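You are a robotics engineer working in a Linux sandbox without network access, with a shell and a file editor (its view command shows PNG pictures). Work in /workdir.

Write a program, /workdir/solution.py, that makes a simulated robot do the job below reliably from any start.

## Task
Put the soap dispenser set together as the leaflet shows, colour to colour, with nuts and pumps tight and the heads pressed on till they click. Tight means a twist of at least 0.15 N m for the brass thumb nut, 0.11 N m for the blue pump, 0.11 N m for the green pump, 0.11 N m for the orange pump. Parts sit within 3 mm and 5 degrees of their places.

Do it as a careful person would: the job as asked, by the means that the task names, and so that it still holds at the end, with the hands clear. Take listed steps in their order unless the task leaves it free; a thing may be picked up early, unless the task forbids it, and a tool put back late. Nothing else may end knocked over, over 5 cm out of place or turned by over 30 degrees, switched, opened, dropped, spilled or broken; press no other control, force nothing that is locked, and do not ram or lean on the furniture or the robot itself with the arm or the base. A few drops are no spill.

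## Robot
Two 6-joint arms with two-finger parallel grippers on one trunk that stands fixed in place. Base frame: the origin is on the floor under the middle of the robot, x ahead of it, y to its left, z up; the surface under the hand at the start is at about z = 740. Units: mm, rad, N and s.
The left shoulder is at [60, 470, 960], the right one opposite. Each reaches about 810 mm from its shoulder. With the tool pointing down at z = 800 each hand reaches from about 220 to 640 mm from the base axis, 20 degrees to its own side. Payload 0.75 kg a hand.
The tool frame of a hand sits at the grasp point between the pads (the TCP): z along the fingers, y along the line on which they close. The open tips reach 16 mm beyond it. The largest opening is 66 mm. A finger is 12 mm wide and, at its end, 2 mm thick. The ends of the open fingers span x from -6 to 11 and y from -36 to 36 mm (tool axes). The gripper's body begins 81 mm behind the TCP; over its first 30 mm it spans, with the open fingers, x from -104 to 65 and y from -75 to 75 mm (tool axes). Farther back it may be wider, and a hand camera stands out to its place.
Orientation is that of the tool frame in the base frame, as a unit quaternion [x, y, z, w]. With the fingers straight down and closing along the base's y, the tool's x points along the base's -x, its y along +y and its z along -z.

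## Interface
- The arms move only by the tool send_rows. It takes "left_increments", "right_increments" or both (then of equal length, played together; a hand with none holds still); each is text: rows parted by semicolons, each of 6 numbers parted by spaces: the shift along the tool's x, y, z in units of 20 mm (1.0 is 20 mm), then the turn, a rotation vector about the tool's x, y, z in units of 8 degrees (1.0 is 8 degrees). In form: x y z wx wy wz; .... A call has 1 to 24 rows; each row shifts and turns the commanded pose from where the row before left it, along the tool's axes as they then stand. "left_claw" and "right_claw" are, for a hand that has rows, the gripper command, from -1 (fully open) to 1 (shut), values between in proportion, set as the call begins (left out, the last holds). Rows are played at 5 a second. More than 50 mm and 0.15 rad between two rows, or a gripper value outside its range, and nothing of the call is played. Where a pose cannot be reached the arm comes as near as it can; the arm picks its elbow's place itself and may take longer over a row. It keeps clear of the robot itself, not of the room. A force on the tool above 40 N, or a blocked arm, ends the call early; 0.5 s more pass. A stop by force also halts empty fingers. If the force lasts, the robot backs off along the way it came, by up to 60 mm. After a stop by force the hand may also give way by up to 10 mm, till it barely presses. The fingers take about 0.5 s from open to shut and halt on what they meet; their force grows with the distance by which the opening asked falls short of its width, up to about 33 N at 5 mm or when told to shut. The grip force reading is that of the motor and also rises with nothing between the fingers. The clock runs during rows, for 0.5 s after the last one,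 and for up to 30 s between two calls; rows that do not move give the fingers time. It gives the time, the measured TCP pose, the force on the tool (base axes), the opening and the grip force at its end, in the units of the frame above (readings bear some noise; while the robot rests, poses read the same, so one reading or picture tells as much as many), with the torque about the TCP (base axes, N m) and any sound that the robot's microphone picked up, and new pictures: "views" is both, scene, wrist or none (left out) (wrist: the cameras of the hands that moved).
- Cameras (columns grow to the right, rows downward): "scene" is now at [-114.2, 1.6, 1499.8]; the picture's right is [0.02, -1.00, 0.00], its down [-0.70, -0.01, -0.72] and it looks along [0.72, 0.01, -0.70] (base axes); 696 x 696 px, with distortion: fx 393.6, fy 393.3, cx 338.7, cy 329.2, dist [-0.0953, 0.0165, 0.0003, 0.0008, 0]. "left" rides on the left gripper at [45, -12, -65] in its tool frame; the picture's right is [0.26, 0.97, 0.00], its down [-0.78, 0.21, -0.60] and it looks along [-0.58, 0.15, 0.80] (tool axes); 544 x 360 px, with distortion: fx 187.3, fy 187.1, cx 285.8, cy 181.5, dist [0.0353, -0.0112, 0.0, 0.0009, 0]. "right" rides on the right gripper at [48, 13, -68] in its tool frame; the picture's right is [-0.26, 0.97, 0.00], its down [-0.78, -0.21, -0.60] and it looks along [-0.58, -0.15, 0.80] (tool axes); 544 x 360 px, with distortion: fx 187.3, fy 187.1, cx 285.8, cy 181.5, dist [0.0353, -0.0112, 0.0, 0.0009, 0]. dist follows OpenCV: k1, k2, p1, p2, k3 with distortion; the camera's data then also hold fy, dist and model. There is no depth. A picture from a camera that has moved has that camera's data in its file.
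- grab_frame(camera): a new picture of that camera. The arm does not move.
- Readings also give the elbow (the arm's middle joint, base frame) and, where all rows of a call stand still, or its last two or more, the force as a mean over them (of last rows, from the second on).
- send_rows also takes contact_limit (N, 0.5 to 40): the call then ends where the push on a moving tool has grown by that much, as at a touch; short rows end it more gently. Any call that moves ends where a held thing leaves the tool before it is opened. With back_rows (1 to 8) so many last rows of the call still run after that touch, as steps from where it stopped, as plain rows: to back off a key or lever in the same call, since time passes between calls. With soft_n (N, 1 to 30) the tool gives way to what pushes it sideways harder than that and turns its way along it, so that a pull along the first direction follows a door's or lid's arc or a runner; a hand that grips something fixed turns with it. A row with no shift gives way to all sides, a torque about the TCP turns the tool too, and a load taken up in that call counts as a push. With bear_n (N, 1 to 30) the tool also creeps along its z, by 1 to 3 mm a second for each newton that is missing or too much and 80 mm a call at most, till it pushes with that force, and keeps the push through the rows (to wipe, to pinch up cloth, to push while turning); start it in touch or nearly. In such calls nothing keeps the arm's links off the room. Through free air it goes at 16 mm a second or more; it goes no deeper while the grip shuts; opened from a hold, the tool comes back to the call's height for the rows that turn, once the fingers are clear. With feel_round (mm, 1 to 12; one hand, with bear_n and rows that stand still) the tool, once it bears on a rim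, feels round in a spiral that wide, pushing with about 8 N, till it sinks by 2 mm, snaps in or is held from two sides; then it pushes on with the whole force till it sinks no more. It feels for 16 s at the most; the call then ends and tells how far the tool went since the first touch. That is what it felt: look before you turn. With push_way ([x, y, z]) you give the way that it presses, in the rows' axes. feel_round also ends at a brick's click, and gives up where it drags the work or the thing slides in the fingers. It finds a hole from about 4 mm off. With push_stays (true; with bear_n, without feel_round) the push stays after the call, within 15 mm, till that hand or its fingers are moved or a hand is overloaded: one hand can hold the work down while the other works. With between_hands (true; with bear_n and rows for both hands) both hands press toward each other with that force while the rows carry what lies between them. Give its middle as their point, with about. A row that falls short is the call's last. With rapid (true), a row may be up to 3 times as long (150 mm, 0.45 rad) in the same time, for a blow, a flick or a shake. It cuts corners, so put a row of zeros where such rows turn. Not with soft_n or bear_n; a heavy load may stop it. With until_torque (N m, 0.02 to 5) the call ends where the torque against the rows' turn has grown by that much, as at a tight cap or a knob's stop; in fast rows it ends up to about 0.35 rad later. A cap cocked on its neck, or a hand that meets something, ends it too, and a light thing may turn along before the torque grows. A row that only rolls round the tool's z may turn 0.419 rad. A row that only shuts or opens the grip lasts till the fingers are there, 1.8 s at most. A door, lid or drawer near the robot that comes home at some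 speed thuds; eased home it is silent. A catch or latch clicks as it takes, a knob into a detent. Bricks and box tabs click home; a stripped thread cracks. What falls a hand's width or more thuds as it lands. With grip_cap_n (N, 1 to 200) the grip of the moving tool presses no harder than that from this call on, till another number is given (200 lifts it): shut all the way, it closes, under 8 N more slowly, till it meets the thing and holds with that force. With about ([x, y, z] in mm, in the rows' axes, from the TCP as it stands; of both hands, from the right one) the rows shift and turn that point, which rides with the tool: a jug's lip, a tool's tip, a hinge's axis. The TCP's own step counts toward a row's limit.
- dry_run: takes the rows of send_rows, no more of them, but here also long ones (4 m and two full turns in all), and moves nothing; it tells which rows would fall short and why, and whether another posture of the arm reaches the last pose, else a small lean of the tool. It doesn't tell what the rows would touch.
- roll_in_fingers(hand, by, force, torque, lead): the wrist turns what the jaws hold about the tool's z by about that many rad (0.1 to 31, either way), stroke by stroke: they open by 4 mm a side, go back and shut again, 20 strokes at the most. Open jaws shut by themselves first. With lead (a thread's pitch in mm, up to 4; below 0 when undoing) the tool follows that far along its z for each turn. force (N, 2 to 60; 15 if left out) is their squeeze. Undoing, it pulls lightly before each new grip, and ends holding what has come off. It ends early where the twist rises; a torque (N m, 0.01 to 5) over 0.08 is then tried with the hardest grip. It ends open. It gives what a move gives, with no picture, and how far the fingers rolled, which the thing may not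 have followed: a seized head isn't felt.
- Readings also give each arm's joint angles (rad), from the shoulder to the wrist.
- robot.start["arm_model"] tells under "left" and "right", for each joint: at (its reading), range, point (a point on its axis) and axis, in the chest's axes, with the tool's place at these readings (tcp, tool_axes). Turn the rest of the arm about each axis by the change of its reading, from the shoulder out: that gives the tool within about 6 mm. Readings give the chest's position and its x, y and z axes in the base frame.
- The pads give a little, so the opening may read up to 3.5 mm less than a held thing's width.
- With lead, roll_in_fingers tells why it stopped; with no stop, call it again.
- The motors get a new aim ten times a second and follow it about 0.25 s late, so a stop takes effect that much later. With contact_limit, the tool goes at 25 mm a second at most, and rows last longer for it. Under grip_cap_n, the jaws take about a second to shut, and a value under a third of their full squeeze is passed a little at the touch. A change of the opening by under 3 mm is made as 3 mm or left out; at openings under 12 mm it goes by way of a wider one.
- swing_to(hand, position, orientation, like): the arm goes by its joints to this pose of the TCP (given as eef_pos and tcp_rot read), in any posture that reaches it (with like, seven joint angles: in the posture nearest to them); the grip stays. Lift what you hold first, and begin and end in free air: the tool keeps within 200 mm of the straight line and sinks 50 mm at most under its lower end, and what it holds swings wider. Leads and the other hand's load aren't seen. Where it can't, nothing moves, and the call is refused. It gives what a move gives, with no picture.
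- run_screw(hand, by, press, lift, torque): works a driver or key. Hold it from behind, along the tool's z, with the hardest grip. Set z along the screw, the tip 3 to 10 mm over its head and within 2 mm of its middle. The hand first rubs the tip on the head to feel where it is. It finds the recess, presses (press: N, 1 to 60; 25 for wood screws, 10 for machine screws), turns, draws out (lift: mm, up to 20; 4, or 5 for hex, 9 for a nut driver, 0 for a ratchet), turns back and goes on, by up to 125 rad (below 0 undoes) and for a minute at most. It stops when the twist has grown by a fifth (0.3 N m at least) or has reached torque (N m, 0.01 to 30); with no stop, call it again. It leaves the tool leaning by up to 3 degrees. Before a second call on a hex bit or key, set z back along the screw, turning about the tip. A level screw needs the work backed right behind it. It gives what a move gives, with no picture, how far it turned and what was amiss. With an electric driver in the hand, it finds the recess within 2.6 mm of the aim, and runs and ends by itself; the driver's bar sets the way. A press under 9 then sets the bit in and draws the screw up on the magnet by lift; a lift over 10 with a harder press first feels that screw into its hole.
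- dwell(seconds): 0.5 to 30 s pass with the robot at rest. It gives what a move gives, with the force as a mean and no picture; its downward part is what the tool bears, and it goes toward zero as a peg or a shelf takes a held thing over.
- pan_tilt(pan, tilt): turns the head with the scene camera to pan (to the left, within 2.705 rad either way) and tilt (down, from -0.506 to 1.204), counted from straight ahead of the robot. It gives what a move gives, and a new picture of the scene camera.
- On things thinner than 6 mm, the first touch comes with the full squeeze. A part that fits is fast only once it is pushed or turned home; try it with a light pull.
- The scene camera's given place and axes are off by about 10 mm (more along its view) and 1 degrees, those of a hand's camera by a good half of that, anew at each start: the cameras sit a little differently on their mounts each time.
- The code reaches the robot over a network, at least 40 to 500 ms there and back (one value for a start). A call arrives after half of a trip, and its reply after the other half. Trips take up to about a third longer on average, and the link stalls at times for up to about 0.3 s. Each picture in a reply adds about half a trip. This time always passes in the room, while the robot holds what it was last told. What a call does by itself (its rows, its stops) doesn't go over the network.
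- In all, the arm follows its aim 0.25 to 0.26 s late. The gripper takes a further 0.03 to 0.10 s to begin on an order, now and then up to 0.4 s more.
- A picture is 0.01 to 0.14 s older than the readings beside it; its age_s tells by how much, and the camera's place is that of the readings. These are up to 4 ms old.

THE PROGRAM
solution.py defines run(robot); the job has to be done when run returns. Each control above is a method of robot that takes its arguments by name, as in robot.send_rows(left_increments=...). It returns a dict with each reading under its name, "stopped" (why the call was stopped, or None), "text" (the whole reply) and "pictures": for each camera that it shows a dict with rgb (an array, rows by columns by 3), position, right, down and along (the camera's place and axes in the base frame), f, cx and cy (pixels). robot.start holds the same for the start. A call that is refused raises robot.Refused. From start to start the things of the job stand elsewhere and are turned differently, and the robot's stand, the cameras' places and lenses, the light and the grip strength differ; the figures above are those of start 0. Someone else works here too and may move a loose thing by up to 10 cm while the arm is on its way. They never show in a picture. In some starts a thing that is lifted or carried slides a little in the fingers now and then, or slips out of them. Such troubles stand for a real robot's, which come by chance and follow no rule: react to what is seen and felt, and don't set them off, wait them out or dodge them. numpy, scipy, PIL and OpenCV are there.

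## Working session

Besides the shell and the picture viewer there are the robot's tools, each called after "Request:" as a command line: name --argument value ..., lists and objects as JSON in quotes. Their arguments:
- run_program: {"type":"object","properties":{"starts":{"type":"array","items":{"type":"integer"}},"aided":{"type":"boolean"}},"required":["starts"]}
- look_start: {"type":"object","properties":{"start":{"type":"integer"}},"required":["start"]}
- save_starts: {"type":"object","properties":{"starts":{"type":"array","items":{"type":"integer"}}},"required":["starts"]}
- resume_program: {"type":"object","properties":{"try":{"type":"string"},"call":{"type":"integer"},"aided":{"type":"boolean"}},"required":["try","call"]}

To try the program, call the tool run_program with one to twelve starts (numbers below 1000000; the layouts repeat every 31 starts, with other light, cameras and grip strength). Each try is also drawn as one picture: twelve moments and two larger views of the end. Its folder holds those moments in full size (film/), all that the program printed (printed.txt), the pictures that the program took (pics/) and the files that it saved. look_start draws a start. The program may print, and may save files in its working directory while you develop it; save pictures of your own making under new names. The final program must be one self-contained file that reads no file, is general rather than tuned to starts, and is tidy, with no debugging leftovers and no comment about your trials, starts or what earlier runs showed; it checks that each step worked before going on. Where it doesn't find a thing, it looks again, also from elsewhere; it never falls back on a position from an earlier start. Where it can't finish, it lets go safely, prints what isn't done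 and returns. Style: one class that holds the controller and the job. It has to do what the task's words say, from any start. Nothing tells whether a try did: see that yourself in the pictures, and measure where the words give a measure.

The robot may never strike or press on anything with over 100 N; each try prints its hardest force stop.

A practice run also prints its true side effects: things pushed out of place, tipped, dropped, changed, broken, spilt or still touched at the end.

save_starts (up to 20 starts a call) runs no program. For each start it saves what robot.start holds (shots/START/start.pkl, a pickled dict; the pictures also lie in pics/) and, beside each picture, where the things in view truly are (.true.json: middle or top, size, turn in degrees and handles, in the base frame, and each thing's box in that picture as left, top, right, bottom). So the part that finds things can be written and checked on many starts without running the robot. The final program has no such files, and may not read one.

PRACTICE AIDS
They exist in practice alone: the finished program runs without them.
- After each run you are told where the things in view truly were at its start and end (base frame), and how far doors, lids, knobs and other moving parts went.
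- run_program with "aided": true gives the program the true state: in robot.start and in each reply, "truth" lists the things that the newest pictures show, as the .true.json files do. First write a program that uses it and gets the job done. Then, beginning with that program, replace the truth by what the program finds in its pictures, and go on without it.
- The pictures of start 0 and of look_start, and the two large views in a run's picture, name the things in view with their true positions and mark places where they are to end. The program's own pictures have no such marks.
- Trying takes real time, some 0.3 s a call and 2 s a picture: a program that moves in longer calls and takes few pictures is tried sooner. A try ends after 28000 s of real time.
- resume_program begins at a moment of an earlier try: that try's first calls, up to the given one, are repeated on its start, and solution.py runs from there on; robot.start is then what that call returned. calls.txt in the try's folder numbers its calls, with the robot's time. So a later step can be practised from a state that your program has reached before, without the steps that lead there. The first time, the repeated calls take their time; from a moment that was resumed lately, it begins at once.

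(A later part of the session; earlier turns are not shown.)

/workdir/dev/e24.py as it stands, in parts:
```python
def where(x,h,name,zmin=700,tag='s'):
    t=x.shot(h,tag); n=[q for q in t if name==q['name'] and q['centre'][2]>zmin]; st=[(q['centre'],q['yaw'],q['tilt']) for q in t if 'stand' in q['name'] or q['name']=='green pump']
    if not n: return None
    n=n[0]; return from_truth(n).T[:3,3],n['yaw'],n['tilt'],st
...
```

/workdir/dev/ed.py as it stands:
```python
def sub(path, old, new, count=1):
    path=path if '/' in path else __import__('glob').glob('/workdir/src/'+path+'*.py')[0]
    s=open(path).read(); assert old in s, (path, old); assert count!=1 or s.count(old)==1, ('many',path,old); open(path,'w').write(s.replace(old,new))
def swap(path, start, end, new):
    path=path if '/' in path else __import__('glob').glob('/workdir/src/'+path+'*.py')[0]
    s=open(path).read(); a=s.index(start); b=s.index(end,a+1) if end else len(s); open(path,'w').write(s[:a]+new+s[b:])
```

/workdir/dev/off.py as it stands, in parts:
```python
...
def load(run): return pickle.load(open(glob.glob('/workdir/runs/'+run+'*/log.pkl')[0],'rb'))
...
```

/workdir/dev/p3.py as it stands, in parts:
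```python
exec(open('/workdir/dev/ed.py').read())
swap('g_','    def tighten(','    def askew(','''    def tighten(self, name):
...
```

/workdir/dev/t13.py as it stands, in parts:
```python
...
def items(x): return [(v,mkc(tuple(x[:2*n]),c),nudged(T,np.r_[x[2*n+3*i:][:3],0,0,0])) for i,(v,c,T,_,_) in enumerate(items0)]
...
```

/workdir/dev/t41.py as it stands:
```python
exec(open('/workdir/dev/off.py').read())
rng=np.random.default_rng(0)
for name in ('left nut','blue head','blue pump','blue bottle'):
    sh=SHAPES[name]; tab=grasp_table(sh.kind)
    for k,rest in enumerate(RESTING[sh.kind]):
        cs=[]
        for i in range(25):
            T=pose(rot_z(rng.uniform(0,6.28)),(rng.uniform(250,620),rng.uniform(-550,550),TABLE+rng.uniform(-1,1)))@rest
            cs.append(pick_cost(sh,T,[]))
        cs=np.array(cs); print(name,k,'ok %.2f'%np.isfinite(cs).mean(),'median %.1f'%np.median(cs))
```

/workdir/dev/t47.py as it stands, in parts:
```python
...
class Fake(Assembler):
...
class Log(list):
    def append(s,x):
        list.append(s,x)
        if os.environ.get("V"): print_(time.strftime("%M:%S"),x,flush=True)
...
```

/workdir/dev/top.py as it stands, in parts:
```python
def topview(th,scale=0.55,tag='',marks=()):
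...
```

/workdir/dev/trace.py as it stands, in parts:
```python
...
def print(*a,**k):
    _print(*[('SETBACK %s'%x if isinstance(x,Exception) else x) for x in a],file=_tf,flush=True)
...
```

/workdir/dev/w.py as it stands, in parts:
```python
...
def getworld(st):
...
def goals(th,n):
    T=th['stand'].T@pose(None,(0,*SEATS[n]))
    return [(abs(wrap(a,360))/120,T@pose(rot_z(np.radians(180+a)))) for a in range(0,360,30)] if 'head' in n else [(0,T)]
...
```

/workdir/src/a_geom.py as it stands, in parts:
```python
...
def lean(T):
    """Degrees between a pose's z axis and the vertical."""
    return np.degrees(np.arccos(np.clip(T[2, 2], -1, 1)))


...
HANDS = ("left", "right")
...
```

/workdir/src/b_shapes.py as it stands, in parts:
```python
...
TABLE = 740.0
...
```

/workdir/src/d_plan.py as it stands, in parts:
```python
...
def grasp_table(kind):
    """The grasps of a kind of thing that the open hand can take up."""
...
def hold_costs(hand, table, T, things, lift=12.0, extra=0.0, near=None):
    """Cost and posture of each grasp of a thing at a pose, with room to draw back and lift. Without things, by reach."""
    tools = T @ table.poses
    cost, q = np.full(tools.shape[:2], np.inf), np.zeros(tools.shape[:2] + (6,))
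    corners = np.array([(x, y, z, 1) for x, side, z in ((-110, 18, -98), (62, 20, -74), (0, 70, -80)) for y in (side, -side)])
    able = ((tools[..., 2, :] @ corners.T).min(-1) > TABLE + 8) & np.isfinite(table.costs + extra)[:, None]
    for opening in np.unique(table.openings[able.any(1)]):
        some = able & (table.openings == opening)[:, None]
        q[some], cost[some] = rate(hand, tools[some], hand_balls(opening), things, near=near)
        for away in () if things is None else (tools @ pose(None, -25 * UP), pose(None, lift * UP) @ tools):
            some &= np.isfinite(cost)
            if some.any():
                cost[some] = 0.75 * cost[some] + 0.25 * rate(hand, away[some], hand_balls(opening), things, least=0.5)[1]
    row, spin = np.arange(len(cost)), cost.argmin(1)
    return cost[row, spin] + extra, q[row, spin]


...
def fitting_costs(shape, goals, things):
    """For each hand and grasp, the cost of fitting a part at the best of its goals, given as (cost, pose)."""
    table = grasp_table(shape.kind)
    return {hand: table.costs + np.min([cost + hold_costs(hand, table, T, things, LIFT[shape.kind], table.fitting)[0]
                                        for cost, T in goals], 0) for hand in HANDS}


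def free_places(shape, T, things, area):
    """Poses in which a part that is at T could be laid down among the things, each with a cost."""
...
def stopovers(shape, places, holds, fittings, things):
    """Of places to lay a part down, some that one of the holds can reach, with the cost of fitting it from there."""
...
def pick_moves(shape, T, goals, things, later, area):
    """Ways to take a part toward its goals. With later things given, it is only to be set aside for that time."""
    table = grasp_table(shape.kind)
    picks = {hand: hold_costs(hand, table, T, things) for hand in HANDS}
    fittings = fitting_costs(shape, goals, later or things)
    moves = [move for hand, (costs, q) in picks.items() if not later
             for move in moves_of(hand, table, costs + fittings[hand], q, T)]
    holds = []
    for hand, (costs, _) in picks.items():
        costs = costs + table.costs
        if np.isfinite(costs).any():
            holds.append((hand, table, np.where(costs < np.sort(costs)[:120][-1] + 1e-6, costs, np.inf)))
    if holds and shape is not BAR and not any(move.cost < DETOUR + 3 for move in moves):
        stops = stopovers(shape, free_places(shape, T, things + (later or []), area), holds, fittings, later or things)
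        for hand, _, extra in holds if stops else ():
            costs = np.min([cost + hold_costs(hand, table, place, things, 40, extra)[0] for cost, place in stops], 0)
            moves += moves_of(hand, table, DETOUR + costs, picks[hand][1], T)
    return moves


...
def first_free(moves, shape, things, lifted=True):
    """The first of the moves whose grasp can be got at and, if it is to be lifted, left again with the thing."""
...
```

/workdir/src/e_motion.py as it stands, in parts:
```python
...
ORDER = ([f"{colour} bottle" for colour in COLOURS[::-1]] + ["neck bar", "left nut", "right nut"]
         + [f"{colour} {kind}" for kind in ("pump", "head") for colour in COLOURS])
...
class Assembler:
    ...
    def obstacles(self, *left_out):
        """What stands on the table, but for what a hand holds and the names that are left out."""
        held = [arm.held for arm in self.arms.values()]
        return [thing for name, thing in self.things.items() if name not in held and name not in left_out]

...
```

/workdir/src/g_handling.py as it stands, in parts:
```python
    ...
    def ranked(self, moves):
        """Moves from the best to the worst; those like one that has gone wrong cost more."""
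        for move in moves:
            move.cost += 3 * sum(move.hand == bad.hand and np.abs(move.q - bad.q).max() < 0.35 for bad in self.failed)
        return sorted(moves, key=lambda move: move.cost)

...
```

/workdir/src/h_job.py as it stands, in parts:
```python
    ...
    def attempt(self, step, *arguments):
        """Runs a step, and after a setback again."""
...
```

View /workdir/v/m.png

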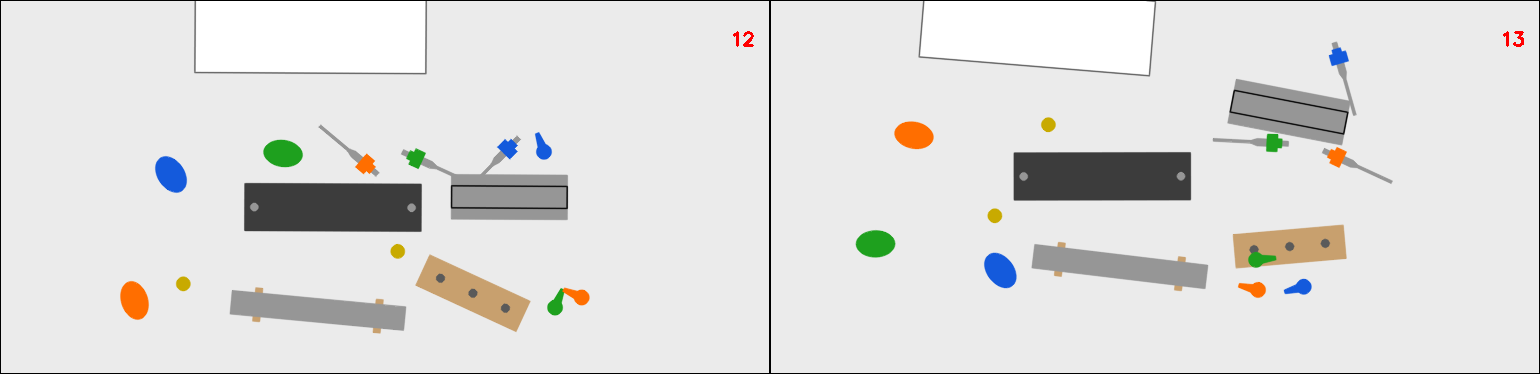

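```bash
cd /workdir && cat > /tmp/a.py <<'E'
import sys; sys.argv=['x','1']
exec(open('/workdir/dev/t47.py').read().split('from multiprocessing')[0])
x=Fake(getworld(12),np.random.default_rng(1012))
for n in ORDER[4:]: x.attempt(x.keep_in_reach,n)
for n in ORDER[:-2]: x.attempt(x.fit,n)
name='green head'; th=x.things[name]; tab=grasp_table('head')
things=x.obstacles(name,'orange head')
for h in HANDS:
    c,q=hold_costs(h,tab,th.T,things); print(h,np.isfinite(c).sum(),np.sort(c)[:3])
f=fitting_costs(th.shape,x.goals(name),things); print({h:(np.isfinite(v).sum(),v.min()) for h,v in f.items()})
mv=x.ranked(pick_moves(th.shape,th.T,x.goals(name),things,None,x.area)); print(len(mv),[round(m.cost,1) for m in mv[:5]], first_free(mv,th.shape,things) is not None)
print(len(free_places(th.shape,th.T,things,x.area)))
cv2.imwrite('/workdir/v/m.png',topview(x.things,.7))
pickle.dump({k:t.T for k,t in x.things.items()},open('/tmp/w12.pkl','wb'))
E
python /tmp/a.py
```

```text
left 0 [inf inf inf]
right 242 [0.84 0.84 0.86]
{'left': (np.int64(464), np.float64(0.7984587196064677)), 'right': (np.int64(304), np.float64(3.403560400948904))}
0 [] False
1600
```

```bash
cd /workdir && cat > /tmp/a.py <<'E'
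import sys; sys.argv=['x','1']
exec(open('/workdir/dev/t47.py').read().split('from multiprocessing')[0])
x=Fake(getworld(12),np.random.default_rng(1012))
for k,T in pickle.load(open('/tmp/w12.pkl','rb')).items(): x.things[k].T=T
x.fitted=ORDER[:-2]
name='green head'; th=x.things[name]; tab=grasp_table('head')
things=x.obstacles(name,'orange head')
f=fitting_costs(th.shape,x.goals(name),things)
c,q=hold_costs('right',tab,th.T,things); c=c+tab.costs; ex=np.where(c<np.sort(c)[:120][-1]+1e-6,c,np.inf)
pl=free_places(th.shape,th.T,things,x.area); import collections
print(collections.Counter(tuple(p[:2,3].round()) for _,p in pl))
st=stopovers(th.shape,pl,[('right',tab,ex)],f,things)
print(len(st))
for cst,p in st: print(round(cst,1),p[:3,3].round(),round(lean(p)),hold_costs('right',tab,p,things,40,ex)[0].min())
E
python /tmp/a.py
```

```text
Counter({(np.float64(365.0), np.float64(0.0)): 32, (np.float64(365.0), np.float64(315.0)): 32, (np.float64(295.0), np.float64(315.0)): 32, (np.float64(330.0), np.float64(315.0)): 32, (np.float64(330.0), np.float64(350.0)): 32, (np.float64(365.0), np.float64(350.0)): 32, (np.float64(470.0), np.float64(350.0)): 32, (np.float64(435.0), np.float64(350.0)): 32, (np.float64(505.0), np.float64(350.0)): 32, (np.float64(295.0), np.float64(350.0)): 32, (np.float64(400.0), np.float64(350.0)): 32, (np.float64(330.0), np.float64(385.0)): 32, (np.float64(400.0), np.float64(385.0)): 32, (np.float64(470.0), np.float64(385.0)): 32, (np.float64(435.0), np.float64(385.0)): 32, (np.float64(365.0), np.float64(385.0)): 32, (np.float64(505.0), np.float64(385.0)): 32, (np.float64(295.0), np.float64(385.0)): 32, (np.float64(365.0), np.float64(420.0)): 32, (np.float64(400.0), np.float64(420.0)): 32, (np.float64(330.0), np.float64(420.0)): 32, (np.float64(295.0), np.float64(420.0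)): 32, (np.float64(295.0), np.float64(455.0)): 32, (np.float64(365.0), np.float64(35.0)): 31, (np.float64(365.0), np.float64(70.0)): 29, (np.float64(365.0), np.float64(105.0)): 29, (np.float64(330.0), np.float64(70.0)): 28, (np.float64(330.0), np.float64(-315.0)): 27, (np.float64(365.0), np.float64(140.0)): 26, (np.float64(365.0), np.float64(175.0)): 26, (np.float64(400.0), np.float64(315.0)): 26, (np.float64(365.0), np.float64(280.0)): 25, (np.float64(330.0), np.float64(105.0)): 25, (np.float64(505.0), np.float64(315.0)): 25, (np.float64(365.0), np.float64(-280.0)): 24, (np.float64(365.0), np.float64(-315.0)): 24, (np.float64(470.0), np.float64(315.0)): 24, (np.float64(435.0), np.float64(315.0)): 24, (np.float64(330.0), np.float64(35.0)): 24, (np.float64(330.0), np.float64(140.0)): 22, (np.float64(330.0), np.float64(0.0)): 22, (np.float64(540.0), np.float64(-105.0)): 21, (np.float64(295.0), np.float64(-315.0)): 20, (np.float64(330.0), np.float64(280.0)): 20, (np.float64(540.0), np.float64(-70.0)): 19, (np.float64(365.0), np.float64(-245.0)): 18, (np.float64(540.0), np.float64(0.0)): 18, (np.float64(540.0), np.float64(-35.0)): 18, (np.float64(540.0), np.float64(35.0)): 18, (np.float64(540.0), np.float64(70.0)): 18, (np.float64(540.0), np.float64(-140.0)): 17, (np.float64(365.0), np.float64(-35.0)): 16, (np.float64(365.0), np.float64(210.0)): 15, (np.float64(330.0), np.float64(175.0)): 15, (np.float64(365.0), np.float64(245.0)): 15, (np.float64(540.0), np.float64(-175.0)): 14, (np.float64(365.0), np.float64(-210.0)): 12, (np.float64(330.0), np.float64(-280.0)): 12, (np.float64(540.0), np.float64(280.0)): 11, (np.float64(295.0), np.float64(280.0)): 10, (np.float64(330.0), np.float64(-35.0)): 9, (np.float64(295.0), np.float64(-35.0)): 8, (np.float64(540.0), np.float64(105.0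)): 7, (np.float64(540.0), np.float64(140.0)): 7, (np.float64(540.0), np.float64(-210.0)): 7, (np.float64(540.0), np.float64(175.0)): 7, (np.float64(400.0), np.float64(280.0)): 7, (np.float64(400.0), np.float64(0.0)): 5, (np.float64(365.0), np.float64(-175.0)): 5, (np.float64(540.0), np.float64(-245.0)): 5, (np.float64(540.0), np.float64(210.0)): 5, (np.float64(400.0), np.float64(35.0)): 4, (np.float64(400.0), np.float64(70.0)): 3, (np.float64(295.0), np.float64(70.0)): 3, (np.float64(400.0), np.float64(-35.0)): 3, (np.float64(540.0), np.float64(-280.0)): 2, (np.float64(540.0), np.float64(245.0)): 2, (np.float64(400.0), np.float64(105.0)): 2, (np.float64(400.0), np.float64(-175.0)): 2, (np.float64(400.0), np.float64(-105.0)): 1, (np.float64(400.0), np.float64(-140.0)): 1, (np.float64(295.0), np.float64(35.0)): 1})
30
10.7 [ 330. -315.  753.] 90 inf
10.7 [ 330. -315.  753.] 90 inf
10.6 [ 365. -315.  753.] 90 inf
10.8 [365.  70. 753.] 90 inf
11.3 [ 365. -315.  753.] 90 inf
14.0 [365. 105. 753.] 90 inf
11.4 [ 365. -280.  753.] 90 inf
11.9 [365. 140. 753.] 90 inf
11.0 [ 295. -315.  753.] 90 inf
10.9 [ 365. -280.  753.] 90 inf
11.7 [ 365. -245.  753.] 90 inf
14.1 [365. 140. 753.] 90 inf
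14.1 [365. 105. 753.] 90 inf
10.7 [ 330. -315.  753.] 90 inf
14.2 [365. -35. 753.] 90 inf
11.4 [365.  35. 753.] 90 inf
11.4 [330.   0. 753.] 90 inf
11.7 [295. -35. 753.] 90 inf
10.9 [365.  35. 753.] 90 inf
10.8 [ 365. -315.  753.] 90 inf
12.7 [ 365. -315.  753.] 90 inf
11.1 [ 295. -315.  753.] 90 inf
12.4 [330.  70. 753.] 90 inf
13.8 [ 365. -315.  753.] 90 inf
12.5 [330.  35. 753.] 90 inf
12.1 [ 330. -315.  753.] 90 inf
25.9 [365.  70. 753.] 90 inf
11.7 [330.   0. 753.] 90 inf
11.1 [ 330. -315.  753.] 90 inf
25.8 [540. -70. 753.] 90 inf
```

View /workdir/v/m.png

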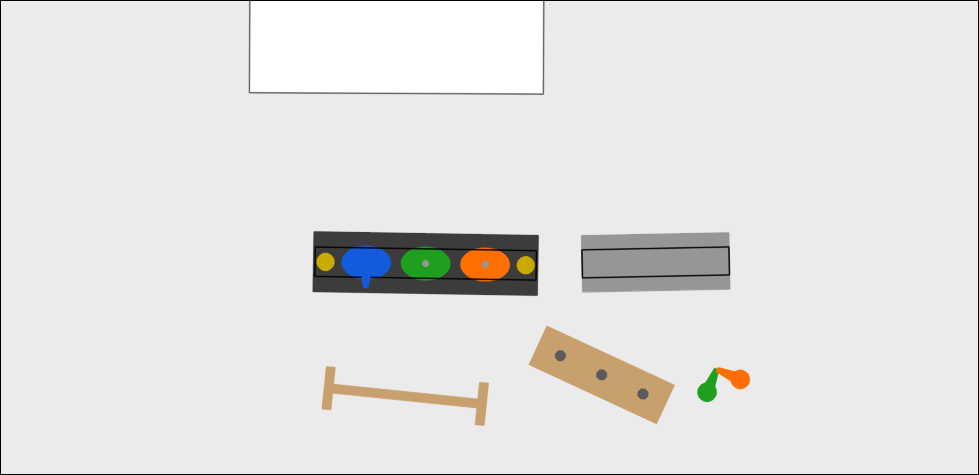

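```bash
cd /workdir && cat > /tmp/e5.py <<'E'
exec(open('dev/ed.py').read())
sub('d','''    able = ((tools[..., 2, :] @ corners.T).min(-1) > TABLE + 8) & np.isfinite(table.costs + extra)[:, None]
''','''    able = ((tools[..., 2, :] @ corners.T).min(-1) > TABLE + 8) & np.isfinite(table.costs + extra)[:, None]
    for z, half, outer in ((16, 4, 1), (-42, 22, 26)):
        lowest = tools[..., 2, :] @ (2.5, 0, z, 1) - half * np.abs(tools[..., 2, 0])
        able &= lowest - (table.openings[:, None] / 2 + outer) * np.abs(tools[..., 2, 1]) > TABLE + 1
''')
sub('d','''    holds = []
    for hand, (costs, _) in picks.items():
        costs = costs + table.costs
        if np.isfinite(costs).any():
            holds.append((hand, table, np.where(costs < np.sort(costs)[:120][-1] + 1e-6, costs, np.inf)))
''','''    holds = [(hand, table, costs + table.costs) for hand, (costs, _) in picks.items() if np.isfinite(costs).any()]
''')
E
python /tmp/e5.py; cat > /tmp/a.py <<'E'
import sys; sys.argv=['x','1']
exec(open('/workdir/dev/t47.py').read().split('from multiprocessing')[0])
x=Fake(getworld(12),np.random.default_rng(1012))
for k,T in pickle.load(open('/tmp/w12.pkl','rb')).items(): x.things[k].T=T
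x.fitted=ORDER[:-2]
name='green head'; th=x.things[name]; tab=grasp_table('head'); print(lean(th.T),len(tab.costs))
for things in (x.obstacles(name,'orange head'),x.obstacles(name)):
    t0=time.time(); mv=x.ranked(pick_moves(th.shape,th.T,x.goals(name),things,None,x.area)); print(len(mv),[(round(m.cost,1),m.width) for m in mv[:8]], first_free(mv,th.shape,things) is not None,time.time()-t0)
E
export OMP_NUM_THREADS=1 OPENBLAS_NUM_THREADS=1; python /tmp/a.py; python dev/t41.py
```

```text
179.90645346143978 2588
0 [] False 3.467536449432373
0 [] False 3.300673723220825
left nut 0 ok 1.00 median 1.7
left nut 1 ok 1.00 median 5.1
left nut 2 ok 1.00 median 1.7
blue head 0 ok 1.00 median 1.1
blue head 1 ok 1.00 median 1.0
blue head 2 ok 1.00 median 0.9
blue head 3 ok 1.00 median 1.9
blue head 4 ok 1.00 median 2.0
blue head 5 ok 0.88 median 7.8
blue head 6 ok 0.76 median 8.5
blue pump 0 ok 1.00 median 1.2
blue pump 1 ok 1.00 median 1.1
blue bottle 0 ok 1.00 median 0.5
blue bottle 1 ok 0.88 median 0.7
```

```bash
cd /workdir && ls && wc -l src/*
```

```text
bak
crop.py
dev
mk.py
mk.sh
pics
runs
shots
solution.py
src
start0
trace.txt
v
worlds
   280 src/a_geom.py
   140 src/b_shapes.py
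   295 src/c_vision.py
   155 src/c_wsearch.py
   407 src/d_plan.py
   268 src/e_motion.py
   202 src/f_survey.py
   459 src/g_handling.py
   245 src/h_job.py
     4 src/z_run.py
  2455 total
```

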